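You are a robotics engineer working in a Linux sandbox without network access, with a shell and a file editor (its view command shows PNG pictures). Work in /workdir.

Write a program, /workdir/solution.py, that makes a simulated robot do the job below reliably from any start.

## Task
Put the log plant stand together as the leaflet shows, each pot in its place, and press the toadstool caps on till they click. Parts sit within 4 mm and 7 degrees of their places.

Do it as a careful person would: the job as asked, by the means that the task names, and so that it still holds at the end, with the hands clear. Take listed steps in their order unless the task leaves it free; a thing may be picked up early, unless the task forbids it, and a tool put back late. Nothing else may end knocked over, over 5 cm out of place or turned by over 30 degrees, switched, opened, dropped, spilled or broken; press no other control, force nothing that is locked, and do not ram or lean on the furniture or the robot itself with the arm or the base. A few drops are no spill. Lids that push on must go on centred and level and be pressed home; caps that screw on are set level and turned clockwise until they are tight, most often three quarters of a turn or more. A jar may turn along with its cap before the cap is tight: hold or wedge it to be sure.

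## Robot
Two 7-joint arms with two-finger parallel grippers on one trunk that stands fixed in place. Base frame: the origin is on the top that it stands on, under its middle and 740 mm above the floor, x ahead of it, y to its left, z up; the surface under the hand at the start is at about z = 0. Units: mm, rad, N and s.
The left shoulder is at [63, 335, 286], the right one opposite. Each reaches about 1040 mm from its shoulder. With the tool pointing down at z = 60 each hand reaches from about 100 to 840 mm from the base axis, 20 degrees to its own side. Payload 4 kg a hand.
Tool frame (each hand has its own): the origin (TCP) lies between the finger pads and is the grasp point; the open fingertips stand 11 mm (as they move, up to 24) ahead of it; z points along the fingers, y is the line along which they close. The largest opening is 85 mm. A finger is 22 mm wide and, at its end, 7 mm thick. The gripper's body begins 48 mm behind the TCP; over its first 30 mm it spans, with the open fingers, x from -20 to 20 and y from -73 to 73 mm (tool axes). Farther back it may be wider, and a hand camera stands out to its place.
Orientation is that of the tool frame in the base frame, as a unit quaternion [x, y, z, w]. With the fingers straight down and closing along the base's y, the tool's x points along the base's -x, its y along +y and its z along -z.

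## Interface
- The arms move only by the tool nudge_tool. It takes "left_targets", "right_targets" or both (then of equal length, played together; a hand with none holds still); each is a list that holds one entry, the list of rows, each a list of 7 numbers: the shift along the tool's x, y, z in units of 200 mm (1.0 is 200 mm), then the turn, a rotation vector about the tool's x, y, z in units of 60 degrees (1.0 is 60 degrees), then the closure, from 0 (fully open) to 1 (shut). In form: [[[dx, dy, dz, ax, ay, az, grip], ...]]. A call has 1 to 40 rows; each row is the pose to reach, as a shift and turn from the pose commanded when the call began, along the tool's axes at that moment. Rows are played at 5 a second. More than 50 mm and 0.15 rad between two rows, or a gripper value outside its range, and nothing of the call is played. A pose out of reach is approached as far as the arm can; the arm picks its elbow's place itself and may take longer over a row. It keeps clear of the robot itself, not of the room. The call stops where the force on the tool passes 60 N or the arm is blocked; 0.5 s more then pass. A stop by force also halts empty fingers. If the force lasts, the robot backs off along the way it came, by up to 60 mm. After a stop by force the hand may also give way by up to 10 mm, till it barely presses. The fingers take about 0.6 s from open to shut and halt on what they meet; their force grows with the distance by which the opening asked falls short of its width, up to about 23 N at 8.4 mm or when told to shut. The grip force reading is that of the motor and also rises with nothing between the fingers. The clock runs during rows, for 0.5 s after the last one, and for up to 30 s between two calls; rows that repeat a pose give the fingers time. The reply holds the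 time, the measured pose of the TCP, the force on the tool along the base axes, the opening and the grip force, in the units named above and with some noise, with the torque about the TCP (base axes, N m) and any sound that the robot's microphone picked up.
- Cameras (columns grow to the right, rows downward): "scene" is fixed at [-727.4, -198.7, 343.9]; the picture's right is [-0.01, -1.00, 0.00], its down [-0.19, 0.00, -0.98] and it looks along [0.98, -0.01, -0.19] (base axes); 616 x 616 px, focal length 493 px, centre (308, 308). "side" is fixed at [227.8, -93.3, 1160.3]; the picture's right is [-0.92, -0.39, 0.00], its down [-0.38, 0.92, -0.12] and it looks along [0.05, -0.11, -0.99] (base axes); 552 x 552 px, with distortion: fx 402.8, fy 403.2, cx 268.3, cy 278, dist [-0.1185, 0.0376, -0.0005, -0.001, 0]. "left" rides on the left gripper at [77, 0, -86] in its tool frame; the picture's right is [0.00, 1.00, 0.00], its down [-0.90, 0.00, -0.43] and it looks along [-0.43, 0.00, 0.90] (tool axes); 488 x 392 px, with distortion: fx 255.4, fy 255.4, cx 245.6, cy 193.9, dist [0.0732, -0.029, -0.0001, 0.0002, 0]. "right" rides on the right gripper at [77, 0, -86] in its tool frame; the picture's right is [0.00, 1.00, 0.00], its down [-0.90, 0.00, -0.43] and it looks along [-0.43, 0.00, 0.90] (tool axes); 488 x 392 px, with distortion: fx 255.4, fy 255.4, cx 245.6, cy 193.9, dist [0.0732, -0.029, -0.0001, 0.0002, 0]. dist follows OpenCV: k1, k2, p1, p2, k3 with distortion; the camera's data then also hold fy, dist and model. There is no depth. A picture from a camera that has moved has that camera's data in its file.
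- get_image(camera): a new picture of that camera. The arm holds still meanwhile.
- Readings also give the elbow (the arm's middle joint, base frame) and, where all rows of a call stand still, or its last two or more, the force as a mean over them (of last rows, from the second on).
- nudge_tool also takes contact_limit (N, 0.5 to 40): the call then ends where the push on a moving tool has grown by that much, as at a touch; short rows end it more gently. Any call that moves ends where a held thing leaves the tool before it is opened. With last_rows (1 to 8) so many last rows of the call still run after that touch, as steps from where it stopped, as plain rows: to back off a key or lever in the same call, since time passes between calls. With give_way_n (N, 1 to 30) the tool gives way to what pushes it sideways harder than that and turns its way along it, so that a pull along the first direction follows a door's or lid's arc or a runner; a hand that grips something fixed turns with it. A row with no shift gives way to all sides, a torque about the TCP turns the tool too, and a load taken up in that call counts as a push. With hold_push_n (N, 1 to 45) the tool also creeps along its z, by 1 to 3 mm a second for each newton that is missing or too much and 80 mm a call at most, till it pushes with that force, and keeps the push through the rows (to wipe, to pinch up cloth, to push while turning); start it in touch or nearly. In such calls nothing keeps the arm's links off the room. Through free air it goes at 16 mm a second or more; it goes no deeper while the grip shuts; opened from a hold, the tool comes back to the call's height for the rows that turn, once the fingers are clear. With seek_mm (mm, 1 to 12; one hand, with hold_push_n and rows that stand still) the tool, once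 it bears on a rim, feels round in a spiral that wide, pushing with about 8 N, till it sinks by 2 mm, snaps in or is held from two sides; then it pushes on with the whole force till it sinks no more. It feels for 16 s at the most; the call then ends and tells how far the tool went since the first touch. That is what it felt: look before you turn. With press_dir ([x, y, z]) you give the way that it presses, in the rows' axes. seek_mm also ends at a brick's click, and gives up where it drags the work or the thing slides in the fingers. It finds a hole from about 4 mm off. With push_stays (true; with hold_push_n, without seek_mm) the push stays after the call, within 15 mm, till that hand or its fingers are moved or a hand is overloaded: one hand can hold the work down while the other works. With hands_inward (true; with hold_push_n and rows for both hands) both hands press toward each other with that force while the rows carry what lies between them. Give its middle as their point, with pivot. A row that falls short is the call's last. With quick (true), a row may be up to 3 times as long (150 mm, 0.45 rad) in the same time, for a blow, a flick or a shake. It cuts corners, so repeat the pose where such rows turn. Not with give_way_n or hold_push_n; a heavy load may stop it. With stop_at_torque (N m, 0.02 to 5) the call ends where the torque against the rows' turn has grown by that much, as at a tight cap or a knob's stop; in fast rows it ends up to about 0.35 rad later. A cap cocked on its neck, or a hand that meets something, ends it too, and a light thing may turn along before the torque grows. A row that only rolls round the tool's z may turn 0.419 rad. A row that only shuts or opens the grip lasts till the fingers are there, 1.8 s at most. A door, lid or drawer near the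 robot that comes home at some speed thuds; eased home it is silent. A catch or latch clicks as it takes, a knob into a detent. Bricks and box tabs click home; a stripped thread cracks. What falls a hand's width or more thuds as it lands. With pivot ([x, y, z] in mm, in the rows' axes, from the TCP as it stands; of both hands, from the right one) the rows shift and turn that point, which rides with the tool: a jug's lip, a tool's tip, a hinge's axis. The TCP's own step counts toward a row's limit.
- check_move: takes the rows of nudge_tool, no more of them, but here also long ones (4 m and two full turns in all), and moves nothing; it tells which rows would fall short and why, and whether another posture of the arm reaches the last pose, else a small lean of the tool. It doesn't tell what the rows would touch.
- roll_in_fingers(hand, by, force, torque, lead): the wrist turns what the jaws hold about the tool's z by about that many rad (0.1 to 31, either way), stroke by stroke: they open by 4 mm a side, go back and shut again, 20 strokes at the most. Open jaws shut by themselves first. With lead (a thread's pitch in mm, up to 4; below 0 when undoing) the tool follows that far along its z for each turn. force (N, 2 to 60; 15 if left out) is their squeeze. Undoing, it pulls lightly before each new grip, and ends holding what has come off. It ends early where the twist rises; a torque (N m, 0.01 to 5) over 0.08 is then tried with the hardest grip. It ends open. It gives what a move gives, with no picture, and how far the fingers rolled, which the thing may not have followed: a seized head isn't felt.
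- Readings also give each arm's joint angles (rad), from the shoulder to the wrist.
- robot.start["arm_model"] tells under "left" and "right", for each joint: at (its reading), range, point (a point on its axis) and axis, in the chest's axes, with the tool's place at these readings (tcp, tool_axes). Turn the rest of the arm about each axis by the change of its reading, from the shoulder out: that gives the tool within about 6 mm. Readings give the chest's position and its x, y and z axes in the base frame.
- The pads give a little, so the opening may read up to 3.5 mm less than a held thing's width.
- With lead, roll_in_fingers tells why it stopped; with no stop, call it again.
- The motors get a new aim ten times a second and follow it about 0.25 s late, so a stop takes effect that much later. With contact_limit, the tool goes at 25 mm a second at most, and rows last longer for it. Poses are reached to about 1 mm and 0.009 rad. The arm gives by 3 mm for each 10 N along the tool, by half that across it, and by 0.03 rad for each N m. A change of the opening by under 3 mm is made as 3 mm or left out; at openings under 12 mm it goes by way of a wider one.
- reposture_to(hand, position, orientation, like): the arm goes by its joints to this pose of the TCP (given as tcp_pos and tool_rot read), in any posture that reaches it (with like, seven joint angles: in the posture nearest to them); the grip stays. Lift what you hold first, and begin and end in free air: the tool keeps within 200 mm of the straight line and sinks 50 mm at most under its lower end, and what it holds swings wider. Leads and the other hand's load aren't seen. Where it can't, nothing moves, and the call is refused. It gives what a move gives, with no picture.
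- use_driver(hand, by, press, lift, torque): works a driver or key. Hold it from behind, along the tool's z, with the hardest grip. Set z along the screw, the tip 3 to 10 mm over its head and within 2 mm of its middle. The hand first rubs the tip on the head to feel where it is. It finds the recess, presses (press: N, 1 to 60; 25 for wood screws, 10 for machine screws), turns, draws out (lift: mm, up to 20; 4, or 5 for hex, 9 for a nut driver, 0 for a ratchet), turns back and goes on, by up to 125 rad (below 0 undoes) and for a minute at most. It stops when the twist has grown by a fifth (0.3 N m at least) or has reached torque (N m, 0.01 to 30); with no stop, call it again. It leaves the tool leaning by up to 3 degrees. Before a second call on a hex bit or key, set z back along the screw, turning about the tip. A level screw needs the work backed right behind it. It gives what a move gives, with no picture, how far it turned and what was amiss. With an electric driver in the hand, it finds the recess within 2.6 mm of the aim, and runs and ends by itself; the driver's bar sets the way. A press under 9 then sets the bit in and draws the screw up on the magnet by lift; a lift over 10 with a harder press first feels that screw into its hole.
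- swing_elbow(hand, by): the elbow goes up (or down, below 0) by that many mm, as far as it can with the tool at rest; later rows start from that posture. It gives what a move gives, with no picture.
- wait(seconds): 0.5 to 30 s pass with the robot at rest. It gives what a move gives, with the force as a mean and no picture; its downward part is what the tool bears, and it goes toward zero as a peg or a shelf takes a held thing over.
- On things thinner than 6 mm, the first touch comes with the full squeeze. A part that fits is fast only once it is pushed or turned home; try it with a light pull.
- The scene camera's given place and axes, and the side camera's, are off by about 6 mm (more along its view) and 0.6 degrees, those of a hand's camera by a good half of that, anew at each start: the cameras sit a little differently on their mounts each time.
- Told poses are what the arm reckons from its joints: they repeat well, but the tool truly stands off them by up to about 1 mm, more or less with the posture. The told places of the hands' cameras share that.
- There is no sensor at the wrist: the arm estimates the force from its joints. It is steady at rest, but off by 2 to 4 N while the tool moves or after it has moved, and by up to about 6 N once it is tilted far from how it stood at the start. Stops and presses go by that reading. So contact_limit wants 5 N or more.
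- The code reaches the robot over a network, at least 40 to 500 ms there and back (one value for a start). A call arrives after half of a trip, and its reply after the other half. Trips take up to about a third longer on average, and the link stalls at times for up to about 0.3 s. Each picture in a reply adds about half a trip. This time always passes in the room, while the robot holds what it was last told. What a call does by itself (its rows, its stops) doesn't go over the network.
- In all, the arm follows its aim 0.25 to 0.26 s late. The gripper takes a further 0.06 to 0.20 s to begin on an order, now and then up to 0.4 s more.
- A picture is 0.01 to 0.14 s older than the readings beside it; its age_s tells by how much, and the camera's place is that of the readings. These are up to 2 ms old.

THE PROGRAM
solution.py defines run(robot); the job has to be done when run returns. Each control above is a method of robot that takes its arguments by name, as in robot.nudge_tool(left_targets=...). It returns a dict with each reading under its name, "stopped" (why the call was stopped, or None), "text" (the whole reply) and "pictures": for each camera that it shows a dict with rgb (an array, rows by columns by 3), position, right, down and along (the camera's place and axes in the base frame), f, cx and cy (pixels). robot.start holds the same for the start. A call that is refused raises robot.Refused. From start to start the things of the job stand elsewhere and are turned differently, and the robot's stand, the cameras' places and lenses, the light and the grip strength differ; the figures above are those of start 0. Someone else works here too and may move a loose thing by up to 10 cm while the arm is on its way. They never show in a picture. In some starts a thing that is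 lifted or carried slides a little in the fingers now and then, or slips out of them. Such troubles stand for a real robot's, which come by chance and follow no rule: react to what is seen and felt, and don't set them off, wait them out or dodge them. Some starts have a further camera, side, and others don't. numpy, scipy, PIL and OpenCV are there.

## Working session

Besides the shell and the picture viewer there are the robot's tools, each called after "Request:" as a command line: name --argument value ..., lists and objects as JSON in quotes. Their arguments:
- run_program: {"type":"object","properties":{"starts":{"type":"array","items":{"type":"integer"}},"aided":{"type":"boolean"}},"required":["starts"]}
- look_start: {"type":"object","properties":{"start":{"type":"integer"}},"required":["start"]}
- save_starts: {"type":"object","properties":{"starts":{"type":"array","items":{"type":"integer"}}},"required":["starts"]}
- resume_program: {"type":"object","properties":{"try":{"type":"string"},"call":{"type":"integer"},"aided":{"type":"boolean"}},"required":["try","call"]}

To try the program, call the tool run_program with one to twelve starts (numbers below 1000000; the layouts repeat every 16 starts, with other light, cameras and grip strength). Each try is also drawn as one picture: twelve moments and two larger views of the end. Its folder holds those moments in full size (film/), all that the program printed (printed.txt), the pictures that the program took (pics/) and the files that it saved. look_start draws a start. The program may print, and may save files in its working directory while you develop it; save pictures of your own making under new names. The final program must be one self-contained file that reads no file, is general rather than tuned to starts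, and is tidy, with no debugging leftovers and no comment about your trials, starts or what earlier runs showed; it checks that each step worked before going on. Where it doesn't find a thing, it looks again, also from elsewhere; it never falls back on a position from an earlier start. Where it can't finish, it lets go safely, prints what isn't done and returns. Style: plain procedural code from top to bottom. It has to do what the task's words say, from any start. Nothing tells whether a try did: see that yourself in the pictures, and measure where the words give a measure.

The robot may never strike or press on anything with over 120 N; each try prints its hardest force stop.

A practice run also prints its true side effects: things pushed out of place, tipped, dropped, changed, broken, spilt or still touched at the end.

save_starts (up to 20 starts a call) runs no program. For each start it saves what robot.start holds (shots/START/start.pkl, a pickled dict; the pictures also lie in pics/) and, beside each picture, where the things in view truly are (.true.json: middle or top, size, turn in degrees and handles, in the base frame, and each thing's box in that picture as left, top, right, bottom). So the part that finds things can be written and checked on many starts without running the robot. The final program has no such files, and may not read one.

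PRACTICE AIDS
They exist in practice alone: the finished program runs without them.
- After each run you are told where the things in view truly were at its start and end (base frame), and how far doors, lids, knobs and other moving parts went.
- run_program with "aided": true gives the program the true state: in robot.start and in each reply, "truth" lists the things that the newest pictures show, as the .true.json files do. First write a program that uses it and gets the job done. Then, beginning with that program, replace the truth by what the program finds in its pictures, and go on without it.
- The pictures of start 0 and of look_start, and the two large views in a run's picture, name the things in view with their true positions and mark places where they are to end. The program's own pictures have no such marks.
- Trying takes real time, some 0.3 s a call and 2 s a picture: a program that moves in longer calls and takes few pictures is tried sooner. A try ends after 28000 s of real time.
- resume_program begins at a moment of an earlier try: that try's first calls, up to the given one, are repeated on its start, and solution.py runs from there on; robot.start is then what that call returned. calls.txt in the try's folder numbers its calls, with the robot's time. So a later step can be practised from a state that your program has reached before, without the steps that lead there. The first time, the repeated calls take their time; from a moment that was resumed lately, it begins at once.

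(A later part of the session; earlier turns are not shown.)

```bash
cd /workdir; cat src/p0_head.py src/p1_arm.py
```

```text
"""Puts the log plant stand together as its leaflet shows.

The hand cameras find the leaflet, the slab and the loose parts. Each part is then fetched by the hand that
reaches it best, measured in the fingers, felt onto its peg, pressed home and checked. Units: mm, rad, N.
"""
from types import SimpleNamespace

import cv2
import numpy as np
from scipy.interpolate import CubicSpline
from scipy.spatial.transform import Rotation

HANDS = ("left", "right")
LOGS = ("short log", "medium log", "tall log")
UP = np.array([0.0, 0.0, 1.0])
YAWS = np.radians(np.arange(0, 360, 15))
HEIGHTS = np.array([0, 15, 35, 60, 90, 125, 165, 210])
TILTS = np.radians([0, 15, -15, 30, -30, 45, -45, 60, 75])
MOST_TRIES = 14
BODY_MARGIN = 6
TRAVEL_MARGIN = 22
GENTLY = dict(step=5, contact_limit=10)
ANY_WAY = np.diag([4, 4, 4, 0.15, 0.15, 0])[:5]
JOINT_WEIGHTS = np.array([1, 1.2, 0.8, 1, 0.6, 0.7, 0.4])

# In the tool's frame: where the camera sits, and the middle of the view that the fingers leave free.
CAMERA_AT = np.array([77.0, 0.0, -86.0])
FREE_SIGHT = np.array([-0.2, 0.0, 0.98])


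def log_profile(height):
    return [(6.5, 0, "hole"), (18.5, 0, "tan"), (16.7, height + 0.4, "bark"), (6, height + 0.4, "tan"),
            (6, height + 8.3, "tan"), (0, height + 8.3, "tan")]


def pot_profile(colour):
    return [(16, 0, colour), (20, 25, colour), (22, 26, colour), (22, 38, colour), (18.8, 38, colour),
            (18.5, 36.5, "soil"), (11, 37, "soil"), (15, 44, "leaf"), (8, 48, "leaf"), (0, 49, "leaf")]


# The kit. A profile runs from the middle of a part's foot to its top: radius, height and colour up to there.
# width is what the jaws read on the part, grip how high above its foot the fingertips end, and socket how far it
# sinks onto its seat. rests gives the tilts at which it can rest, each with the merit of a fit beyond doubt.
LOG = dict(radius=18.5, width=35, socket=16, rests={0: 1.4, 91: 1.15})
POT = dict(radius=22.5, height=50, width=43.5, grip=22, socket=8, rests={0: 0.9, 78: 0.8})
SHAPES = {
    "stalk": dict(radius=11, height=44, width=21, grip=3, socket=16, rests={0: 0.65, 97: 0.7}, profile=[
        (10.2, 0, "cream"), (11.2, 6, "cream"), (10, 13, "cream"), (8, 24, "cream"), (7.4, 36.4, "cream"),
        (3.5, 36.4, "cream"), (3.5, 43.6, "cream"), (0, 43.6, "cream")]),
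    "cap": dict(radius=19.5, height=20, width=38, grip=1, socket=8, rests={0: 1.2, 90: 1.2, 180: 1}, profile=[
        (3.8, 0, "hole"), (17, 0, "cream"), (19.6, 2.5, "cream"), (19.8, 3.7, "red"), (19, 7.5, "red"), (17, 12, "red"),
        (13.4, 16.3, "red"), (8.6, 19, "red"), (0, 20, "red")]),
    "short log": dict(LOG, height=49, grip=14, profile=log_profile(40)),
    "medium log": dict(LOG, height=84, grip=45, profile=log_profile(75)),
    "tall log": dict(LOG, height=119, grip=80, profile=log_profile(110)),
    "saucer": dict(radius=29.5, height=22, width=57.5, grip=3, socket=9, rests={0: 1.5, 90: 1.3, 180: 1.8}, profile=[
        (6.5, 0, "hole"), (29, 0, "tan"), (28.7, 22.4, "bark"), (20, 22.4, "tan"), (18.5, 14, "tan"), (0, 14, "tan")]),
    "blue pot": dict(POT, profile=pot_profile("blue")),
    "white pot": dict(POT, rests={0: 0.6, 78: 0.55}, profile=pot_profile("white")),
    "orange pot": dict(POT, profile=pot_profile("orange")),
}

# The slab in its own frame: where its pale wood meets the bark (every 10 degrees), its leaf and its pegs.
SLAB_RADII = [111.6, 113.7, 111.7, 105.5, 98.9, 93.9, 90.9, 87.7, 83.9, 82.6, 84.6, 89.2, 94.1, 98.0, 102.4, 107.9,
              113.0, 115.3, 112.5, 107.9, 103.7, 100.0, 95.6, 90.4, 86.2, 84.4, 84.2, 84.0, 83.0, 83.2, 86.2, 88.4,
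              93.6, 98.1, 101.7, 107.1]
SLAB_LEAF = (32, -67)
SLAB_TOP = 27.0
PEGS = {"left": (-86.0, -25.4), "right": (69.9, -43.8), "short": (-4.9, -44.2), "medium": (47.9, 30.6), "tall": (-45.4, 38.1)}

# The leaflet's drawings, by which it is told: middle and half sizes across and up its sloping face, and darkness.
DRAWINGS = [(-150, 196, 46, 25, 1), (-48, 189, 46, 25, 0.5), (51, 186, 46, 25, 0.5), (152, 175, 46, 25, 0.5),
            (146, 212, 9, 26, 1), (-151, 38, 39, 22, 0.55), (-158, 78, 10, 30, 0.7), (-49, 37, 37, 20, 0.5),
            (-55, 78, 9, 30, 0.7), (51, 48, 46, 25, 1), (44, 92, 13, 38, 1.2), (75, 80, 10, 20, 1),
            (152, 70, 44, 34, 1.1), (-70, 292, 130, 12, 0.6)]

# Colours as against the table top: hue in degrees, the range of saturation and that of log brightness.
COLOURS = {
    "tan": (61, 0.25, 0.55, -0.9, 1), "bark": (54, 0.25, 0.55, -3, -0.85), "red": (30, 0.65, 1.8, -3, 1),
    "cream": (70, 0.08, 0.15, -1, 1), "blue": (-115, 0.12, 0.8, -3, 1), "orange": (41, 0.3, 0.78, -3, 1),
    "white": (75, -0.06, 0.05, -1.1, 1), "soil": (95, 0, 0.3, -3, -0.9), "leaf": (145, 0.22, 0.6, -3, 1),
    "moss": (115, 0.3, 0.9, -3, 1), "hole": (70, -0.06, 0.2, -3, -0.35),
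}

# The leaflet's steps in their order: the part, the peg over which it goes, and its foot's height there.
STEPS = [
    ("stalk", "left", 27), ("stalk", "right", 27),
    ("cap", "left", 63), ("cap", "right", 63),
    ("short log", "short", 27), ("medium log", "medium", 27), ("tall log", "tall", 27),
    ("saucer", "short", 67), ("saucer", "medium", 102), ("saucer", "tall", 137),
    ("blue pot", "short", 81), ("white pot", "medium", 116), ("orange pot", "tall", 151),
]


# ---------------------------------------------------------------- geometry

def unit(v):
    return v / np.maximum(np.linalg.norm(v, axis=-1, keepdims=True), 1e-9)


def about_z(angle):
    return Rotation.from_rotvec(np.multiply.outer(angle, UP)).as_matrix()


def tool_down(yaw, tilt=0.0):
    """The tool's axes, fingers down, turned by yaw and leant by tilt about the line of closing."""
    lean = Rotation.from_rotvec(np.multiply.outer(tilt, [0.0, 1.0, 0.0])).as_matrix()
    return about_z(yaw) @ np.diag([-1.0, 1.0, -1.0]) @ lean


def on_table(pose, xy, z=0.0):
    """Points given in the frame of a thing that stands at pose (x, y, yaw), in the base frame."""
    xy = np.asarray(xy, float)
    c, s = np.cos(pose[2]), np.sin(pose[2])
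    x, y = pose[0] + c * xy[..., 0] - s * xy[..., 1], pose[1] + s * xy[..., 0] + c * xy[..., 1]
    return np.stack([x, y, np.broadcast_to(z, x.shape)], -1)


def in_frame(pose, points):
    return (points - [pose[0], pose[1], 0.0]) @ about_z(pose[2])


def tip_ahead(gap):
    """How far the fingertips stand ahead of the TCP at this opening."""
    return min(24.0, 11 + np.sqrt(57.15 ** 2 - (gap / 2 - 5) ** 2) - 43.1)


# ---------------------------------------------------------------- the arms' kinematics

def make_arm(start, hand):
    model = start["arm_model"][hand]
    origin, chest = np.array(start["chest position"]), np.array(start["chest axes"]).T
    axes = unit(np.array(model["axis"]) @ chest.T)
    cross = np.array([np.cross(np.eye(3), a) for a in axes])
    arm = SimpleNamespace(
        hand=hand, at=np.array(model["at"]), low=np.array(model["range"])[:, 0], high=np.array(model["range"])[:, 1],
        points=np.array(model["point"]) @ chest.T + origin, axes=axes, cross=cross, cross2=cross @ cross,
        tcp=chest @ model["tcp"] + origin, tool=Rotation.from_matrix(chest @ np.array(model["tool_axes"]).T).as_matrix(),
        closure=0.0, held=None, errand=None, clear_z=0.0, bumps=[], mount=np.zeros(6), white=np.full(3, 160.0))
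    tcp, tool, points, axes = (a[0] for a in forward(arm, np.zeros(7)))
    arm.signs = np.sign([axes[j, 1 if j % 2 else 2] for j in range(7)])
    arm.stretched = tool
    arm.shoulder = np.array([*points[0, :2], points[1, 2]])
    arm.lengths = np.diff([points[1, 2], points[3, 2], points[5, 2], tcp[2]])
    return arm


def forward(arm, q):
    """For each row of joint angles: the TCP, the tool's axes, and a point on each joint and its axis."""
    turn = np.atleast_2d(q) - arm.at
    n = len(turn)
    rot, shift = np.tile(np.eye(3), (n, 1, 1)), np.zeros((n, 3))
    points, axes = np.empty((n, 7, 3)), np.empty((n, 7, 3))
    for j in range(7):
        points[:, j], axes[:, j] = rot @ arm.points[j] + shift, rot @ arm.axes[j]
        angle = turn[:, j, None, None]
        rot = rot @ (np.eye(3) + np.sin(angle) * arm.cross[j] + (1 - np.cos(angle)) * arm.cross2[j])
        shift = points[:, j] - rot @ arm.points[j]
    return rot @ arm.tcp + shift, rot @ arm.tool, points, axes


def follow(arm, q, position, tool, rounds=4):
    """The joint angles with which the arm gets from q to a pose nearby, and whether it gets there."""
    q = np.array(np.atleast_2d(q), float)
    for _ in range(rounds):
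        tcp, rot, points, axes = forward(arm, q)
        miss = np.hstack([(position - tcp) / 300, Rotation.from_matrix(tool @ rot.transpose(0, 2, 1)).as_rotvec()])
        jac = np.concatenate([np.cross(axes, tcp[:, None] - points) / 300, axes], 2)
        step = (jac @ np.linalg.solve(jac.transpose(0, 2, 1) @ jac + 1e-4 * np.eye(6), miss[..., None]))[..., 0]
        q += step / np.maximum(1, np.abs(step).max(1, keepdims=True) / 0.4)
    return q, np.linalg.norm(miss, axis=1) < 0.003


def joint_room(arm, q):
    return np.minimum(q - arm.low, arm.high - q).min(-1)


def bearing(arm, q):
    """How straight down the tool points and how straight up the elbow stands, as cosines."""
    _, tool, points, _ = forward(arm, q)
    line = points[:, 5] - points[:, 1]
    return -tool[:, 2, 2], np.sum(unit(np.cross(line, points[:, 3] - points[:, 1])) * unit(np.cross(line, UP)), 1)


def postures(arm, positions, tools, swivels=np.radians([0, -20, 20, -40, 40, -62, 62])):
    """Postures for these poses, with the elbow swung to several places; gives them and their poses' numbers."""
    upper, fore, hand = arm.lengths
    which = np.repeat(np.arange(len(positions)), len(swivels))
    swivel = np.tile(swivels, len(positions))[:, None]
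    line = positions[which] - hand * tools[which, :, 2] - arm.shoulder
    span = np.linalg.norm(line, axis=1, keepdims=True)
    near = (span[:, 0] > 235) & (span[:, 0] < upper + fore - 8)
    which, swivel, line, span = which[near], swivel[near], unit(line[near]), span[near]
    if not len(which):
        return np.zeros((0, 7)), which
    above = unit(UP - line * line[:, 2:])
    along = (upper ** 2 - fore ** 2 + span ** 2) / (2 * span)
    elbow = along * line + np.sqrt(upper ** 2 - along ** 2) * (np.cos(swivel) * above + np.sin(swivel) * np.cross(line, above))
    z, onward = unit(elbow), unit(line * span - elbow)
    bend = arm.signs[3] * np.arccos(np.sum(z * onward, 1))
    y = arm.signs[3] * unit(np.cross(z, onward))
    upper_axes = np.stack([np.cross(y, z), y, z], -1)
    fore_axes = upper_axes @ Rotation.from_rotvec(np.outer(bend, [0, 1, 0])).as_matrix()
    wrist_axes = fore_axes.transpose(0, 2, 1) @ tools[which] @ arm.stretched.T
    q = np.column_stack([zyz_angles(upper_axes), bend, zyz_angles(wrist_axes)])
    for j in (0, 4):
        twin = q.copy()
        twin[:, j:j + 3] = twin[:, j:j + 3] * [1, -1, 1] + [np.pi, 0, np.pi]
        q, which = np.vstack([q, twin]), np.tile(which, 2)
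    q, reached = follow(arm, q * arm.signs, positions[which], tools[which], 5)
    q = (q + np.pi) % (2 * np.pi) - np.pi
    good = reached & (joint_room(arm, q) > 0.06)
    return q[good], which[good]


def zyz_angles(rot):
    return np.column_stack([np.arctan2(rot[:, 1, 2], rot[:, 0, 2]), np.arccos(np.clip(rot[:, 2, 2], -1, 1)),
                            np.arctan2(rot[:, 2, 1], -rot[:, 2, 0])])


# ---------------------------------------------------------------- clearances

def hand_balls(gap, held=None):
    """Balls (x, y, z, radius, in the tool's frame) that fill the hand and what it holds."""
    tip, y = tip_ahead(gap), gap / 2
    side = [(x, y + 3.5, tip - back, 4) for x in (-7, 0, 7) for back in (4, 12)]
    side += [(x, y + 7, tip - back, 7) for x in (-5, 5) for back in (22, 34)]
    for x in (-5, 5):
        side += [(x, y + 17, tip - 52, 16), (x, y / 2 + 36, tip / 2 - 69, 16), (x, 46 + y / 4, -86, 16)]
    side += [(0, 14, -71, 23), (58, 28, -152, 21)]
    balls = side + [(x, -y, z, r) for x, y, z, r in side]
    balls += [(0, 0, -105, 42), (0, 0, -137, 42), (0, 0, -175, 45), (0, 0, -215, 45),
              (85, 0, -97, 21), (52, 0, -108, 13), (62, 0, -152, 21)]
    return np.array(balls + ([] if held is None else part_balls(held)), float)


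def part_balls(part):
    shape = SHAPES[part.kind]
    size = min(shape["radius"], shape["height"] / 2)
    layer = [np.zeros(3)] if size == shape["radius"] else circle(part.axis, shape["radius"] - size, 8)
    heights = np.linspace(size, shape["height"] - size, int(shape["height"] / size) - 1)
    return [(*(part.foot + z * part.axis + out), size) for z in heights for out in layer]


def circle(axis, radius, count):
    a = unit(np.cross(axis, [1.0, 0.0, 0.0] if abs(axis[0]) < 0.7 else [0.0, 1.0, 0.0]))
    angles = np.arange(count)[:, None] * 2 * np.pi / count
    return radius * (np.cos(angles) * a + np.sin(angles) * np.cross(axis, a))


def link_balls(points):
    """Centres and radii of the balls that fill an arm from its shoulder to its wrist."""
    shoulder, elbow, wrist, flange = points[:, 1], points[:, 3], points[:, 5], points[:, 6]
    centres = [shoulder + t * (elbow - shoulder) for t in np.linspace(0, 1, 8)]
    centres += [elbow + t * (wrist - elbow) for t in np.linspace(0, 1, 7)[1:]] + [wrist + 0.3 * (flange - wrist)]
    return np.stack(centres, 1), np.array([72, 66, 56, 52, 52, 56, 66, 72, 66, 54, 48, 48, 58, 64, 56.0])


def to_cylinder(points, foot, axis, radius, height):
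    offset = points - foot
    along = offset @ axis
    out = np.sqrt(np.maximum(np.sum(offset * offset, -1) - along ** 2, 0)) - radius
    over = np.maximum(along - height, -along)
    return np.hypot(np.maximum(out, 0), np.maximum(over, 0)) + np.minimum(np.maximum(out, over), 0)


def to_box(points, low, high):
    out = np.maximum(np.array(low) - points, points - np.array(high))
    return np.linalg.norm(np.maximum(out, 0), axis=-1) + np.minimum(out.max(-1), 0)


def to_mast(points):
    return np.minimum.reduce([
        to_cylinder(points, np.zeros(3), UP, 50, 72), to_box(points, (-122, -30, 70), (74, 30, 97)),
        to_cylinder(points, np.array([-5.0, 0, 95]), unit(np.array([-0.25, 0, 1])), 19, 800),
        to_box(points, (-270, -70, 810), (-110, 70, 970))])


def to_leaflet(job, points):
    x, y, z = np.moveaxis(in_frame(job.leaflet, points), -1, 0)
    return np.hypot(np.maximum(np.abs(x) - 211, 0), np.maximum(np.maximum(0.5 * z - 0.866 * (y + 101), z - 267), -1e-9))


def to_slab(job, points):
    x, y, z = np.moveaxis(in_frame(job.slab, points), -1, 0)
    out = (np.hypot(x / 121, y / 92) - 1) * 92
    return np.hypot(np.maximum(out, 0), np.maximum(z - SLAB_TOP, 0)) + np.minimum(np.maximum(out, z - SLAB_TOP), 0)


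def to_room(job, points):
    """How far these points are from the walls, the cupboard, the far end of the bench, the leaflet and the mast."""
    x, y, z = np.moveaxis(in_frame(job.wall, points), -1, 0)
    return np.minimum.reduce([-y - job.wall_doubt * (np.abs(x) + 250), 740 - x, y + 1250, 1050 - z, np.maximum(230 - x, y + 890),
                              np.maximum(x + 800, z - 290), to_leaflet(job, points), to_mast(points)])


def to_part(points, part):
    return to_cylinder(points, part.foot, part.axis, SHAPES[part.kind]["radius"], SHAPES[part.kind]["height"])


def to_work(job, points, but=()):
    """How far these points are from the slab, its pegs and the parts."""
    gap = np.full(points.shape[:-1], 200.0)
    low = points[..., 2] < 340
    near = points[low]
    gaps = [gap[low]] + [to_part(near, part) for part in job.parts if not any(part is b for b in but)]
    if job.slab is not None:
        gaps += [to_cylinder(near, on_table(job.slab, peg, SLAB_TOP), UP, 6, 15) for peg in PEGS.values()]
        if not any(job.slab is b for b in but):
            gaps.append(to_slab(job, near))
    gap[low] = np.minimum.reduce(gaps)
    return gap


def to_robot(job, points):
    return np.minimum.reduce([to_cylinder(points, arm.shoulder * [1, 1, 0], UP, 52, 290) for arm in job.arms.values()])


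def hand_clearance(job, positions, tools, balls, floor, but=()):
    """The least distance between the hand and its surroundings, down to the floor's height, at each of these poses."""
    centres = positions[:, None] + balls[:, :3] @ tools.transpose(0, 2, 1)
    fixed = np.minimum(to_robot(job, centres), to_room(job, centres)) - BODY_MARGIN
    return (np.minimum.reduce([to_work(job, centres, but), fixed, centres[..., 2] - floor]) - balls[:, 3]).min(1)


def arm_balls(arm, q, balls):
    """Centres and radii of the links' balls, followed by those of the hand's larger balls."""
    tcp, tool, points, _ = forward(arm, q)
    links, radii = link_balls(points)
    big = balls[balls[:, 3] > 9]
    return np.concatenate([links, tcp[:, None] + big[:, :3] @ tool.transpose(0, 2, 1)], 1), np.append(radii, big[:, 3])


def other_arm(job, arm):
    return job.arms[HANDS[arm.hand == "left"]]


def arms_apart(arm, q, balls, other):
    return ball_gap(*arm_balls(arm, q, balls), *arm_balls(other, other.q, hand_balls(other.gap, other.held)))


def arm_clearance(job, arm, q, balls, alone=False):
    """The least distance of the arm's links from the room, and of arm and hand from the rest of the robot.

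    With alone, the other arm counts only up to its shoulder, as it can make way."""
    centres, radii = arm_balls(arm, q, balls)
    links = centres[:, 2:15]
    room = np.minimum.reduce([to_room(job, links), to_work(job, links), links[..., 2] - job.floor + 35])
    room = (room - radii[2:15]).min(1) - 12
    own = ball_gap(centres[:, 13:], radii[13:], centres[:, :4], radii[:4]) - BODY_MARGIN
    other = other_arm(job, arm)
    if alone:
        across = ball_gap(centres, radii, other.shoulder + [[[0, 0, 0], [0, 0, 120], [0, 0, 240]]], np.array([85, 85, 70]))
    else:
        across = arms_apart(arm, q, balls, other)
    return np.minimum.reduce([room, own, across - 20])


def ball_gap(centres, radii, others, other_radii):
    square = np.sum(centres ** 2, -1)[..., None] + np.sum(others ** 2, -1)[:, None] - 2 * centres @ others.transpose(0, 2, 1)
    return (np.sqrt(np.maximum(square, 0)) - radii[:, None] - other_radii).min((1, 2))


def clearance(job, arm, q, balls, alone=False):
    tcp, tool, _, _ = forward(arm, q)
    return np.minimum(hand_clearance(job, tcp, tool, balls, job.floor), arm_clearance(job, arm, q, balls, alone))
```

```bash
cd /workdir; cat src/p2_move.py src/p4_plan.py
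```

```text
# ---------------------------------------------------------------- moving

class Setback(Exception):
    """A step did not go as planned; the text says how."""


def take_readings(job, reply):
    for hand, arm in job.arms.items():
        arm.q = np.array(reply[hand + "_joint angles"])
        arm.position = np.array(reply[hand + "_tcp_pos"])
        arm.rot = Rotation.from_quat(reply[hand + "_tool_rot"]).as_matrix()
        arm.force = np.array(reply[hand + "_ft_force"])
        arm.gap = reply[hand + "_finger_gap"]
    return listen(job, reply)


def listen(job, reply):
    job.clicks += any(line.startswith("heard") and "snap" in line for line in reply["text"].splitlines())
    return reply


def rows_to(arm, position, tool, closure, step=40.0):
    shift = arm.aim_rot.T @ (position - arm.aim)
    turn = Rotation.from_matrix(arm.aim_rot.T @ tool).as_rotvec()
    count = int(min(40, np.ceil(max(1, np.linalg.norm(shift) / step, np.linalg.norm(turn) / 0.12))))
    return [[*map(float, np.append(shift / 200, turn / np.radians(60)) * k / count), closure] for k in range(1, count + 1)]


def slide(job, arm, position=None, tool=None, closure=None, step=40.0, dwell=0, **options):
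    """Moves the tool in a straight line. With options the robot may end it elsewhere."""
    position = arm.aim if position is None else position
    tool = arm.aim_rot if tool is None else tool
    arm.closure = arm.closure if closure is None else float(closure)
    rows = rows_to(arm, position, tool, arm.closure, step)
    rows += [rows[-1]] * min(dwell, 40 - len(rows))
    reply = take_readings(job, job.robot.nudge_tool(**{arm.hand + "_targets": [rows]}, **options))
    ended_elsewhere = reply["stopped"] or "out of reach" in reply["text"] or "hold_push_n" in options
    arm.aim, arm.aim_rot = (arm.position, arm.rot) if ended_elsewhere else (position, tool)
    return reply


def move(job, arm, position, tool=None, leeway=4, **options):
    """A straight move that has to arrive, with whatever the hand holds."""
    reply = slide(job, arm, position, tool, **options)
    if has_lost(arm) or "left the tool" in reply["text"] or np.linalg.norm(arm.position - position) > leeway:
        raise Setback(reply["stopped"] or "the %s hand did not get where it was sent" % arm.hand)


def rise(job, arm):
    move(job, arm, np.append(arm.aim[:2], max(arm.clear_z, arm.aim[2])), leeway=10)


def has_lost(arm):
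    return arm.held is not None and arm.gap < SHAPES[arm.held.kind]["width"] / 3


def closure_for(gap):
    return float(np.clip(1 - gap / 85, 0, 1))


def between(a, b, step):
    return a + np.linspace(0, 1, 3 + int(np.abs(b - a).sum() / step))[:, None] * (b - a)


def get_on(free, a, b):
    """The last free posture on each of the straight ways from a to b, and whether that is the way's end."""
    a, b = np.broadcast_arrays(np.atleast_2d(a), b)
    count = np.ceil(np.abs(b - a).sum(1) / 0.06) + 1
    done, going = np.zeros(len(a)), np.arange(len(a))
    while len(going):
        shares = np.minimum((done[going, None] + np.arange(1, 13)) / count[going, None], 1)
        q = a[going, None] + shares[..., None] * (b - a)[going, None]
        steps = np.cumprod(free(q.reshape(-1, 7)).reshape(-1, 12), 1).sum(1)
        done[going] += steps
        going = going[(steps == 12) & (done[going] < count[going])]
    return a + np.minimum(done / count, 1)[:, None] * (b - a), done >= count


def find_path(job, arm, goal, alone=False):
    """Postures from the present one to the goal, between which the arm can go straight by its joints.

    Routes are grown from both ends till they meet: first upward, then ever farther afield and less upright.
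    The elbow stays up, as the robot takes other postures than those asked for where it is not."""
    balls = hand_balls(arm.gap, arm.held)
    ends = np.array([arm.q, goal])
    tcp, tool, _, _ = forward(arm, ends)
    end_gaps = np.minimum(clearance(job, arm, ends, balls, alone), TRAVEL_MARGIN)
    if end_gaps[1] < -3:
        return None
    least_down, least_up = np.minimum([0.72, 0.4], np.min(bearing(arm, ends), 1) - 0.05)

    def free(q):
        from_ends = np.abs(q[:, None] - ends).max(-1)
        needed = np.minimum((end_gaps - 3 + 40 * from_ends).min(1), TRAVEL_MARGIN)
        down, up = bearing(arm, q)
        untried = np.all([joint_distance(q, bump) > 0.4 * joint_distance(arm.q, bump).clip(0, 2) for bump in arm.bumps], 0)
        return (clearance(job, arm, q, balls, alone) >= needed) & (down >= least_down) & (up >= least_up) & untried

    if get_on(free, *ends)[1][0]:
        return [goal]
    trees = [[[end]] for end in ends]
    for turn in range(70):
        side = turn % 2
        own, others = (np.array([route[-1] for route in tree]) for tree in (trees[side], trees[1 - side]))
        if turn < 2:
            aims = follow(arm, own[[0] * 4], tcp[side] + np.outer([40, 80, 130, 190], UP), tool[side], 6)[0]
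        else:
            a, b = (heads[job.random.integers(len(heads), size=12)] for heads in (own, others))
            aims = job.random.normal(a + job.random.random((12, 1)) * (b - a), min(0.08 * turn, 1))
            least_down -= 0.15 * (turn > 5)
        aims = np.clip(aims, arm.low + 0.08, arm.high - 0.08)
        starts = joint_distance(aims[:, None], own).argmin(1)
        grown, arrived = get_on(free, own[starts], aims)
        grown = np.where(arrived[:, None], grown, 0.7 * grown + 0.3 * own[starts])
        meets = joint_distance(grown[:, None], others).argmin(1)
        answers, met = get_on(free, others[meets], grown)
        routes = [trees[side][i] + [q] + trees[1 - side][k][::-1] for i, q, k in zip(starts[met], grown[met], meets[met])]
        if routes:
            route = min(routes, key=lambda route: joint_distance(np.array(route[1:]), route[:-1]).sum())
            return shortened(free, shortened(free, route[::1 if side else -1])[::-1])[1:]
        trees[side] += [trees[side][i] + [q] for i, q in zip(starts, grown) if joint_distance(q, own[i]) > 0.03]
        trees[1 - side] += [trees[1 - side][k] + [q] for k, q in zip(meets, answers) if joint_distance(q, others[k]) > 0.1]
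    return None


def shortened(free, route):
    """The route with its corners cut."""
    stops = np.vstack([np.linspace(a, b, 4)[1:] for a, b in zip(route, route[1:])])
    short, ahead = [route[0]], 0
    while ahead < len(stops):
        ahead += 1 + np.flatnonzero(get_on(free, short[-1], stops[ahead:])[1]).max(initial=0)
        short.append(stops[ahead - 1])
    return short


def travel(job, arm, goal, then=()):
    """Takes the arm to a posture, if there is a way. The other arm makes way for that and for the postures that follow."""
    for _ in range(3):
        path = find_path(job, arm, goal, alone=True)
        if path is None:
            break
        way = np.vstack([between(a, b, 0.5) for a, b in zip([arm.q] + path, path)] + list(then))
        make_way(job, arm, way)
        gaps = arms_apart(arm, way, hand_balls(arm.gap, arm.held), other_arm(job, arm))
        if gaps.min() < 55:
            path = find_path(job, arm, goal) if gaps[-1] > 20 else None
        if path is None:
            break
        if run_path(job, arm, path):
            return True
    return False


def reposture(job, arm, q):
    """Sends the arm to a posture; gives the reply, or None if the robot finds no way there."""
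    tcp, tool = (a[0] for a in forward(arm, q)[:2])
    try:
        reply = job.robot.reposture_to(hand=arm.hand, position=tcp.tolist(), like=q.tolist(),
                                       orientation=Rotation.from_matrix(tool).as_quat().tolist())
    except job.robot.Refused:
        return None
    take_readings(job, reply)
    arm.aim, arm.aim_rot = (arm.position, arm.rot) if reply["stopped"] else (tcp, tool)
    return reply


def run_path(job, arm, path):
    """Takes the arm along a path in short legs; tells whether the robot kept to it. From a bump it goes back."""
    arm.clear_z, leg = 0.0, job.random.uniform(0.6, 0.75)
    for a, b in zip([arm.q] + path, path):
        for q in np.linspace(a, b, 2 + int(np.abs(b - a).max() / leg))[1:]:
            before, reply = arm.q, reposture(job, arm, q)
            if reply is None:
                return False
            if has_lost(arm) or "left the tool" in reply["text"]:
                raise Setback("the part left the %s hand" % arm.hand)
            if reply["stopped"]:
                arm.bumps.append(arm.q)
                reposture(job, arm, before)
                raise Setback(reply["stopped"])
            if np.abs(arm.q - q).max() > 0.6 or np.linalg.norm(np.diff(forward(arm, [arm.q, q])[2][:, 3], axis=0)) > 45:
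                return False
    return True


def joint_distance(a, b):
    return np.linalg.norm((a - b) * JOINT_WEIGHTS, axis=-1)


def make_way(job, arm, way):
    """Moves the idle arm aside if it would hamper the other in these postures."""
    idle = other_arm(job, arm)
    busy, radii = arm_balls(arm, way, hand_balls(arm.gap, arm.held))
    balls = hand_balls(idle.gap, idle.held)

    def room_left(q):
        centres = arm_balls(idle, q, balls)
        return np.min([ball_gap(*centres, one[None], radii) for one in busy], 0)

    now = room_left(idle.q)[0]
    if now > 65:
        return
    side, yaw, reach = (a.ravel() for a in np.meshgrid(np.radians(np.arange(0, 360, 20)), YAWS[::6], [260, 380]))
    positions = idle.shoulder * [1, 1, 0] + np.column_stack([reach * np.cos(side), reach * np.sin(side), 0 * side + 380])
    q = postures(idle, positions, tool_down(side + yaw), np.radians([0, -30, 30]))[0]
    q = q[np.argsort(joint_distance(q, idle.q))][:900]
    q = q[(clearance(job, idle, q, balls) > TRAVEL_MARGIN) & (joint_room(idle, q) > 0.25)]
    gaps = room_left(q)
    cost = joint_distance(q, idle.q) - np.minimum(gaps, 160) / 50 + np.maximum(70 - gaps, 0) / 4
    for i in np.argsort(cost)[:12:3]:
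        path = find_path(job, idle, q[i]) if gaps[i] > now + 5 else None
        if path is not None and run_path(job, idle, path):
            break


def bring_camera(job, arms, spot, tools, height):
    """Brings a hand's camera to the handiest of these views: of a spot, from a height, with the tool so turned."""
    sights = tools @ FREE_SIGHT
    eyes = spot + sights * ((height - spot[2]) / sights[:, 2])[:, None]
    shares = np.linspace(0.1, 0.9, 12)[:, None]
    lines = spot + shares[..., None] * (eyes - spot)
    in_view = np.all(np.minimum(to_room(job, lines), to_robot(job, lines)) > 40 * shares, 0)
    eyes, tools = eyes[in_view], tools[in_view]
    options = []
    for arm in arms:
        q, _ = postures(arm, eyes - tools @ CAMERA_AT, tools)
        q = q[np.argsort(joint_distance(q, arm.q))][:400]
        if len(q):
            gaps = clearance(job, arm, q, hand_balls(arm.gap, arm.held), alone=True)
            cost = joint_distance(q, arm.q) + 3 * np.maximum(0.3 - joint_room(arm, q), 0) - np.minimum(gaps, 40) / 40
            options += [(cost[i], arm, q[i]) for i in np.flatnonzero(gaps > 15)]
    for _, arm, goal in sorted(options, key=lambda option: option[0])[:12:4]:
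        if travel(job, arm, goal):
            return arm
    return None


# ---------------------------------------------------------------- choosing grips

def open_gap(kind):
    return SHAPES[kind]["width"] + 14


def pad_reach(cosine):
    """How far a fingertip reaches past the point that it pinches, along a line at this cosine to the finger."""
    return 6 * np.abs(cosine) + 11 * np.sqrt(np.maximum(1 - cosine ** 2, 0))


def over_floor(gap, positions, tools, floor):
    """These TCP positions, raised where the fingertips, at this opening, would touch the floor."""
    down = -tools[..., 2, 2]
    lowest = floor + 1 + pad_reach(down) + (tip_ahead(gap) - 6) * down
    return positions + np.maximum(lowest - positions[..., 2], 0)[..., None] * UP


def floor_of(part):
    return part.foot[2] - foot_height(part.kind, part.axis)


def grip_positions(part, tools):
    """Where the TCP stands when the fingers, turned like this, hold the part."""
    shape, fingers = SHAPES[part.kind], tools[..., 2]
    pinch = part.foot + (shape["grip"] + pad_reach(fingers @ part.axis))[..., None] * part.axis
    return over_floor(shape["width"], pinch - (tip_ahead(shape["width"]) - 6) * fingers, tools, floor_of(part))


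def set_positions(held, places, tools):
    """Where the TCP stands when the held part rests on these places."""
    feet = places + foot_height(held.kind, tools.reshape(-1, 3, 3)[0] @ held.axis) * UP
    return over_floor(SHAPES[held.kind]["width"], feet - tools @ held.foot, tools, places[..., 2])


def in_hand(part, position, tool):
    """The part in the tool's frame; the jaws turn it square to their line of closing."""
    return make_part(part.kind, (part.foot - position) @ tool, unit(part.axis @ tool * [1, 0, 1]))


def held_part(arm):
    return make_part(arm.held.kind, arm.position + arm.rot @ arm.held.foot, arm.rot @ arm.held.axis)


def righting_tilt(axis):
    """The tool's tilt that stands a part with this axis in the hand upright, or the nearest, and what then lacks."""
    wanted = np.arctan2(axis[..., 0], -axis[..., 2])
    tilt = np.clip(wanted, TILTS.min(), TILTS.max())
    return tilt, np.abs(wanted - tilt)


def approaches(job, arm, positions, tools, balls, held_balls, part):
    """Ways straight down to these poses at a part: each has its postures at the top and the bottom, and a cost."""
    but = [part, job.slab] if to_slab(job, positions[0] * [1, 1, 0]) < 0 else [part]
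    both = np.vstack([balls, held_balls])
    gaps = np.array([hand_clearance(job, positions + h * UP, tools, balls if h < 90 else both, -100, but) for h in HEIGHTS])
    gaps[0, hand_clearance(job, positions, tools, balls, 0, [part]) < -1.5] = -1
    least = np.minimum.accumulate(gaps)
    best = np.argmax(np.minimum(gaps, 18) - HEIGHTS[:, None] / 40 - 100 * (least <= 0) - 500 * (HEIGHTS[:, None] < 90), 0)
    lifts, gaps = HEIGHTS[best], least[best, np.arange(len(best))]
    sight = positions[:, None] + np.linspace(0.35, 0.8, 4)[:, None] * (tools @ CAMERA_AT)[:, None]
    hidden = to_work(job, sight, but).min(1) < 8
    usable = np.flatnonzero(gaps > 0)
    tops, which = postures(arm, positions[usable] + lifts[usable, None] * UP, tools[usable])
    which = usable[which]
    q, gap, room = tops, gaps[which], joint_room(arm, tops)
    for share in (1, 0.66, 0.33, -0.05):
        if not len(q):
            break
        q, reached = follow(arm, q, positions[which] + share * lifts[which, None] * UP, tools[which], 3)
        room = np.minimum(room, joint_room(arm, q))
        gap = np.minimum(gap, arm_clearance(job, arm, q, both, alone=True))
        good = reached & (room > 0.07) & (gap > 0) & (np.abs(q[:, 3]) > 0.3)
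        q, tops, which, gap, room = q[good], tops[good], which[good], gap[good], room[good]
    cost = 6 * np.exp(-gap / 7) + 10 * np.maximum(0.3 - room, 0) + lifts[which] / 150 + 3 * hidden[which]
    cost += job.unease * job.random.random(len(positions))[which]
    return [SimpleNamespace(arm=arm, part=part, top=tops[k], bottom=q[k], position=positions[i], tool=tools[i], lift=lifts[i], cost=cost[k])
            for k, i in enumerate(which)]


def ways_to_take(job, arm, part, tilt):
    tools = tool_down(YAWS + np.arctan2(part.axis[1], part.axis[0]), tilt)
    tools = tools[np.abs(tools[:, :, 1] @ part.axis) < 0.27]
    positions = grip_positions(part, tools)
    holding = hand_balls(SHAPES[part.kind]["width"], in_hand(part, positions[0], tools[0]))
    return approaches(job, arm, positions, tools, hand_balls(open_gap(part.kind)), holding, part)


def ways_to_set(job, arm, held, places, part=None, righted=1.0):
    """Ways to stand the held part on one of these places, with the tool leant by this share of what rights the part."""
    tools = tool_down(np.tile(YAWS, len(places)), righted * righting_tilt(held.axis)[0])
    positions = set_positions(held, np.repeat(places, len(YAWS), 0), tools)
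    holding = hand_balls(SHAPES[held.kind]["width"], held)
    return approaches(job, arm, positions, tools, hand_balls(open_gap(held.kind)), holding, part)


def total_cost(way):
    return way.cost + 0.7 * joint_distance(way.top, way.arm.q)


def plan_grips(job, parts, seat=None):
    """Ways to take one of these parts so that the same hand can stand it on the seat, or else on the table."""
    plans = []
    for tilt in TILTS if seat is None else TILTS[:5]:
        if seat is not None and plans and min(map(total_cost, plans)) < 4 + 4 * abs(tilt):
            break
        for part in parts:
            for arm in job.arms.values():
                takes = ways_to_take(job, arm, part, tilt)
                if takes and seat is not None:
                    puts = ways_to_set(job, arm, in_hand(part, takes[0].position, takes[0].tool), seat[None], part)
                    tops, costs = np.array([put.top for put in puts]), np.array([put.cost for put in puts])
                    takes = takes if puts else []
                for take in takes:
                    put_tilt, lacking = righting_tilt(part.axis @ take.tool)
                    take.cost += 2 * (abs(tilt) + tilt ** 2 + put_tilt ** 4) + 25 * lacking
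                    take.cost += 0 if seat is None else (joint_distance(take.top, tops) + costs).min()
                plans += takes
    return plans


def ways_to_press(job, cap):
    """Ways to bring shut fingertips down on a cap."""
    ways = []
    for tilt in TILTS[:7]:
        tools = tool_down(YAWS, tilt)
        positions = cap.foot + (SHAPES["cap"]["height"] + 7 * abs(np.sin(tilt))) * UP - tip_ahead(0) * tools[:, :, 2]
        for arm in job.arms.values():
            ways += approaches(job, arm, positions, tools, hand_balls(0), hand_balls(0), cap)
        if ways:
            break
    return ways


def ways_to_push(job, part, yaws, tilts):
    """Ways to set shut fingertips beside a part, each with a stroke that pushes it out to where it has more room."""
    own, shut, middle = np.array(part_balls(part)), hand_balls(0), middle_of(part)
    but = [part, job.slab] if floor_of(part) > SLAB_TOP / 2 else [part]
    ways = []
    for yaw, heading in zip(YAWS, ring(len(YAWS))):
        centres = own[:, :3] + np.outer([0, 10, 20, 35, 55], heading)[:, None]
        room = (np.minimum.reduce([to_work(job, centres, but), to_room(job, centres), to_robot(job, centres)]) - own[:, 3]).min(1)
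        if room.min() < min(room[0], 5) - 2.5:
            continue
        tools = tool_down(yaw + np.repeat(yaws, len(tilts)), np.tile(tilts, len(yaws)))
        behind = np.max((middle - own[:, :3]) @ heading + own[:, 3]) + 19
        tips = middle * [1, 1, 0] - behind * heading
        positions = over_floor(0, tips - (tip_ahead(0) - 6) * tools[:, :, 2], tools, floor_of(part) + 2)
        stroke = 65 * heading
        clear = np.min([hand_clearance(job, positions + t * stroke, tools, shut, 0, but) for t in (0.25, 0.5, 0.75, 1)], 0) > 0
        for arm in job.arms.values() if clear.any() else ():
            for way in approaches(job, arm, positions[clear], tools[clear], shut, shut, None):
                way.stroke, way.cost = stroke, way.cost - min(room[-1], 45) / 3
                ways.append(way)
    return [way for way in sorted(ways, key=total_cost)[:100] if can_slide(job, way.arm, way.bottom, way.position + way.stroke, way.tool)]


def can_slide(job, arm, q, position, tool):
    q, reached = follow(arm, q, position, tool, 6)
    return reached[0] and joint_room(arm, q)[0] > 0.05 and arm_clearance(job, arm, q, hand_balls(0), alone=True)[0] > 0


def gets_hemmed_in(job, part):
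    """Whether the stand, once built up to this part's turn, would leave the fingers no good way to it."""
    turn = max(step for step, (kind, _, _) in enumerate(STEPS) if kind == part.kind)
    later = SimpleNamespace(**vars(job))
    later.parts, later.unease = [make_part(STEPS[step][0], seat_of(job, step)) for step in range(turn)], 0
    ways = (way for tilt in TILTS[:7] for arm in job.arms.values() for way in ways_to_take(later, arm, part, tilt))
    return to_slab(job, part.foot) < 170 and not any(way.cost < 6 for way in ways)


def free_places(job):
    """Some places on the table that are near the slab and well clear of everything."""
    cells = table_cells(job, 30, 480, -650) + 10 * UP
    room = np.minimum.reduce([to_work(job, cells), to_room(job, cells) - 40, to_robot(job, cells) - 50])
    worth = np.minimum(room, 130) - 0.25 * np.linalg.norm(cells[:, :2] - job.slab[:2], axis=1) + job.random.normal(0, 25, len(cells))
    return cells[np.argsort(np.where(room > 65, -worth, 1000 - room))[:16]] * [1, 1, 0]
```

```bash
cd /workdir; cat src/p5_stock.py
```

```text
# ---------------------------------------------------------------- taking stock

def table_cells(job, pitch, half_width, front, back=-30):
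    return on_table(job.wall, np.mgrid[-half_width:half_width:pitch, front:back:pitch].reshape(2, -1).T)


def seat_of(job, step):
    _, peg, height = STEPS[step]
    return on_table(job.slab, PEGS[peg], height)


def least_seen(job, views, visited, cells):
    """The middle of the patch among these cells that the views show worst, and how much it lacks, from 0 to 1."""
    cells = cells + 15 * UP
    cells = cells[(np.minimum(to_room(job, cells), to_robot(job, cells)) > 12) & [not is_near(cell, visited) for cell in cells]]
    seen = np.zeros(len(cells))
    for view in views:
        mask = cv2.erode(mask_of(job, view), np.ones((15, 15)), borderValue=0)
        shown = pick(mask, project(view, cells)) * (0.3 + 0.7 * pick(mask, project(view, cells + 80 * UP)))
        seen += shown * np.minimum((400 / np.linalg.norm(cells - view.eye, axis=1)) ** 2, 1.5)
    nearness = np.exp(-np.linalg.norm(cells[:, None] - cells, axis=-1) / 50)
    lack = nearness @ np.exp(-seen) / nearness.sum(1).max()
    return cells[np.argmax(lack)], lack.max()


def survey(job, views):
    """Adds views to these till the part of the table on which the kit lies is well seen."""
    views, visited, cells = list(views), [], table_cells(job, 30, 530, -700, -150)
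    for _ in range(20):
        spot, lack = least_seen(job, views, visited, cells[cells[:, 0] > -70])
        if lack < 0.12:
            break
        visited.append(spot)
        yaws = YAWS + job.random.uniform(0, 1)
        for tilt, height in ((0, 380), (-0.3, 380), (-0.3, 450), (-0.55, 340)):
            arm = bring_camera(job, job.arms.values(), spot, tool_down(yaws, tilt), height)
            if arm is not None:
                views.append(look(job, arm.hand))
                break
    return views


def look_round(job, arms, spot, height, tilt=0.0):
    """Views of a spot from three sides."""
    views, first = [], job.random.uniform(0, 2 * np.pi)
    for side in range(3):
        yaws = first + np.radians(120 * side + np.arange(-45, 46, 15))
        for higher, lean in ((0, tilt), (45, tilt), (45, 0.0), (100, 0.0)):
            arm = bring_camera(job, arms, spot, tool_down(yaws, lean), height + higher)
            if arm is not None:
                views.append(look(job, arm.hand))
                break
    return views


def find_leaflet(job):
    """Finds the leaflet, and by it roughly the wall. The hands turn their cameras round till it shows."""
    for attempt in range(5):
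        views = [look(job, camera) for camera in job.robot.start["pictures"] if attempt or camera != "side"]
        job.leaflet = search_leaflet(job, views, (450, 0, -np.pi / 2), (350, 600, np.pi / 2), 20000 * (1 + attempt))
        if job.leaflet is not None:
            job.wall = np.append(on_table(job.leaflet, (0, 120))[:2], job.leaflet[2])
            return
        for arm in job.arms.values():
            rolled = np.append(arm.q[:6], (arm.q[6] + 3.8) % 5.2 - 2.6)
            run_path(job, arm, [rolled])
    raise Setback("the leaflet is not to be seen")


def balance_colours(job, views):
    for hand, arm in job.arms.items():
        own = [view for view in views if view.hand == hand]
        if own:
            arm.white = table_colour(own)
        for view in own:
            develop(view, arm.white)


def calibrate(job, views, height):
    """Adds views of the slab by each hand to these, and finds from them how the cameras sit on the hands."""
    earlier = len(views)
    for arm in job.arms.values():
        views += look_round(job, [arm], on_table(job.slab, (0, 0), SLAB_TOP), height)
    balance_colours(job, views)
    fit = fit_slab(job, views, job.slab, 6, calibrate=True)
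    if np.any((fit.counts > 40)[earlier:] & (fit.shares < 0.4)[earlier:]):
        raise Setback("the views of the slab disagree")
    job.slab = fit.pose
    for arm, mount in zip(job.arms.values(), fit.mounts):
        arm.mount = mount


def get_bearings(job):
    """Finds the room, the slab and the parts, and calibrates the hands' cameras."""
    if job.leaflet is None:
        find_leaflet(job)
    views = survey(job, [])
    balance_colours(job, views)
    leaflet = search_leaflet(job, views, job.leaflet, (25, 25, 0.1), 300)
    job.leaflet = job.leaflet if leaflet is None else leaflet
    job.wall, job.wall_doubt = find_wall(job, views)
    job.slab = search_slab(job, views, on_table(job.wall, (0, -420))[:2], 450)
    if job.slab is None:
        raise Setback("the slab is not to be seen")
    calibrate(job, views, 300)
    find_loose_parts(job, views)
    calibrate(job, views, 170)


def track_slab(job, views, doubt):
    """Brings the slab's pose, and that of the parts on it, up to date; tells how far it has gone."""
    fit = fit_slab(job, views, job.slab, doubt)
    if fit.counts.sum() < 15:
        return 0.0
    if fit.shares @ fit.counts < 0.45 * fit.counts.sum():
        rough = search_slab(job, views, job.slab[:2], 130 + 40 * job.unease)
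        fit = None if rough is None else fit_slab(job, views, rough, 5)
        if fit is None or fit.shares @ fit.counts < max(0.6 * fit.counts.sum(), 45):
            raise Setback("the slab is not where it was")
    gone = np.linalg.norm(on_table(fit.pose, list(PEGS.values())) - on_table(job.slab, list(PEGS.values())), axis=1).max()
    job.slab = fit.pose
    for part in job.parts:
        if part.step is not None:
            part.foot = seat_of(job, part.step)
    return gone


def is_there(fit):
    return fit.edges > 0.32 and fit.colours > -0.55


def is_seated(job, part, views):
    """Whether the views leave no doubt that the part is on its seat, or don't show that seat."""
    snug = refit(job, part, views, on_the_flat(1))
    askew = refit(job, part, views, ANY_WAY)
    off = np.linalg.norm(askew.foot - part.foot) > 4 or askew.axis[2] < np.cos(np.radians(7))
    # A stalk takes on the slab's tint, so only its outline tells.
    there = snug.edges > 0.18 if part.kind == "stalk" else is_there(snug)
    return not snug.seen or (there and not (off and snug.seen > 1.5 and askew.merit > snug.merit + 0.25))


def stack_on(job, peg):
    return sorted((part for part in job.parts if part.step is not None and STEPS[part.step][1] == peg), key=lambda part: part.step)


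def forget(job, part):
    job.parts = [other for other in job.parts if other is not part]


def missing_kinds(job):
    known = [part.kind for part in job.parts] + [arm.held.kind for arm in job.arms.values() if arm.held is not None]
    return [kind for kind in SHAPES if known.count(kind) < sum(step[0] == kind for step in STEPS)]


def open_steps(job):
    """For each peg, the first step that is not done."""
    done = [part.step for part in job.parts]
    left = [[step for step, (_, on, _) in enumerate(STEPS) if on == peg and step not in done] for peg in PEGS]
    return sorted(steps[0] for steps in left if steps)


def candidates(job, views, fallen):
    """Fits of the missing parts to the views: standing on the table, or with fallen anywhere and in any pose."""
    cells = table_cells(job, 5, 720 if fallen else 540, -780)
    masks = [mask_of(job, view) for view in views]
    if not fallen:
        cells = cells[to_slab(job, cells) > 0]
        for view, mask in zip(views, masks):
            blot(view, mask, np.vstack([on_table(job.slab, slab_outline()[0] * 1.08, z) for z in (0, SLAB_TOP)]))
    fits = []
    for kind in missing_kinds(job):
        places = likely_places(job, kind, views, masks, cells, rest_axes(kind) if fallen else [UP])
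        fits += [refit(job, part, views, resting_freedom(part, 4)) for part in places[:24 if fallen else 6]]
        if fallen:
            fits += [refit(job, make_part(kind, seat_of(job, step)), views, ANY_WAY) for step in open_steps(job)]
    return sorted((fit for fit in fits if sureness(fit) > 0.4 and fit.edges > 0.15), key=lambda fit: -fit.merit)


def is_near(point, spots):
    return any(np.linalg.norm((point - spot)[:2]) < 50 for spot in spots)


def search_parts(job, views, visited):
    """Notes the missing parts that the views show beyond doubt, and gives the likeliest places of the others.

    A part that doesn't stand on the table counts only near a spot that was visited for a close look."""
    hunches = []
    for fallen in (True, False) if visited else (False, True):
        for fit in candidates(job, views, fallen) if missing_kinds(job) else ():
            shape = SHAPES[fit.kind]
            taken = any(to_part(middle_of(fit), part) < min(shape["radius"], shape["height"] / 2) - 9 for part in job.parts)
            if taken or fit.kind not in missing_kinds(job):
                continue
            close = is_near(middle_of(fit), visited)
            fit = best_pose(job, fit, views) if close or not fallen else fit
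            sure = fit.kind in missing_kinds(job) and fit.edges > 0.3 and sureness(fit) > (1 if fit.seen > 1.5 else 1.2)
            if sure and (close and fit.seen > 1.5 or not fallen and fit.axis[2] == 1):
                job.parts.append(fit)
            elif not close:
                hunches.append(fit)
    hunches.sort(key=lambda fit: np.linalg.norm(fit.foot[:2] - job.slab[:2]) / 2000 - fit.edges * min(fit.seen, 2) ** 0.5)
    return [middle_of(fit) for fit in hunches if fit.kind in missing_kinds(job)]


def find_loose_parts(job, views):
    """Finds the loose parts in these views; for those that don't show, looks closer and from elsewhere."""
    job.parts, visited = [part for part in job.parts if part.step is not None], []
    hunches = search_parts(job, views, visited)
    while missing_kinds(job) and len(visited) < 9:
        job.floor = max(45, *(SHAPES[kind]["height"] + 11 for kind in missing_kinds(job)))
        visited.append(hunches[0] if hunches and len(visited) % 3 < 2 else least_seen(job, views, visited, table_cells(job, 30, 720, -780))[0])
        views = views + look_round(job, job.arms.values(), visited[-1], 225 + visited[-1][2], tilt=-0.3)
        hunches = search_parts(job, views, visited)
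    job.floor, job.vain_searches = 45, job.vain_searches + 1 if missing_kinds(job) else 0
    for part in job.parts:
        for step in open_steps(job) if part.step is None else ():
            seated = make_part(STEPS[step][0], seat_of(job, step), UP, step)
            if seated.kind == part.kind and np.linalg.norm(seated.foot - part.foot) < 3 and part.axis[2] > 0.995:
                part.foot, part.axis, part.step = seated.foot, UP, step


def take_stock(job):
    """Looks at the slab and at what is on it and, if the hands are free, finds all loose parts anew."""
    views = look_round(job, job.arms.values(), on_table(job.slab, (0, 0), 70), 340, tilt=-0.3)
    if not views:
        raise Setback("no camera gets to the slab")
    track_slab(job, views, 3)
    for peg in PEGS:
        for part in reversed(stack_on(job, peg)):
            if is_seated(job, part, views):
                break
            forget(job, part)
    if open_steps(job) and all(arm.held is None for arm in job.arms.values()):
        find_loose_parts(job, survey(job, views))
```

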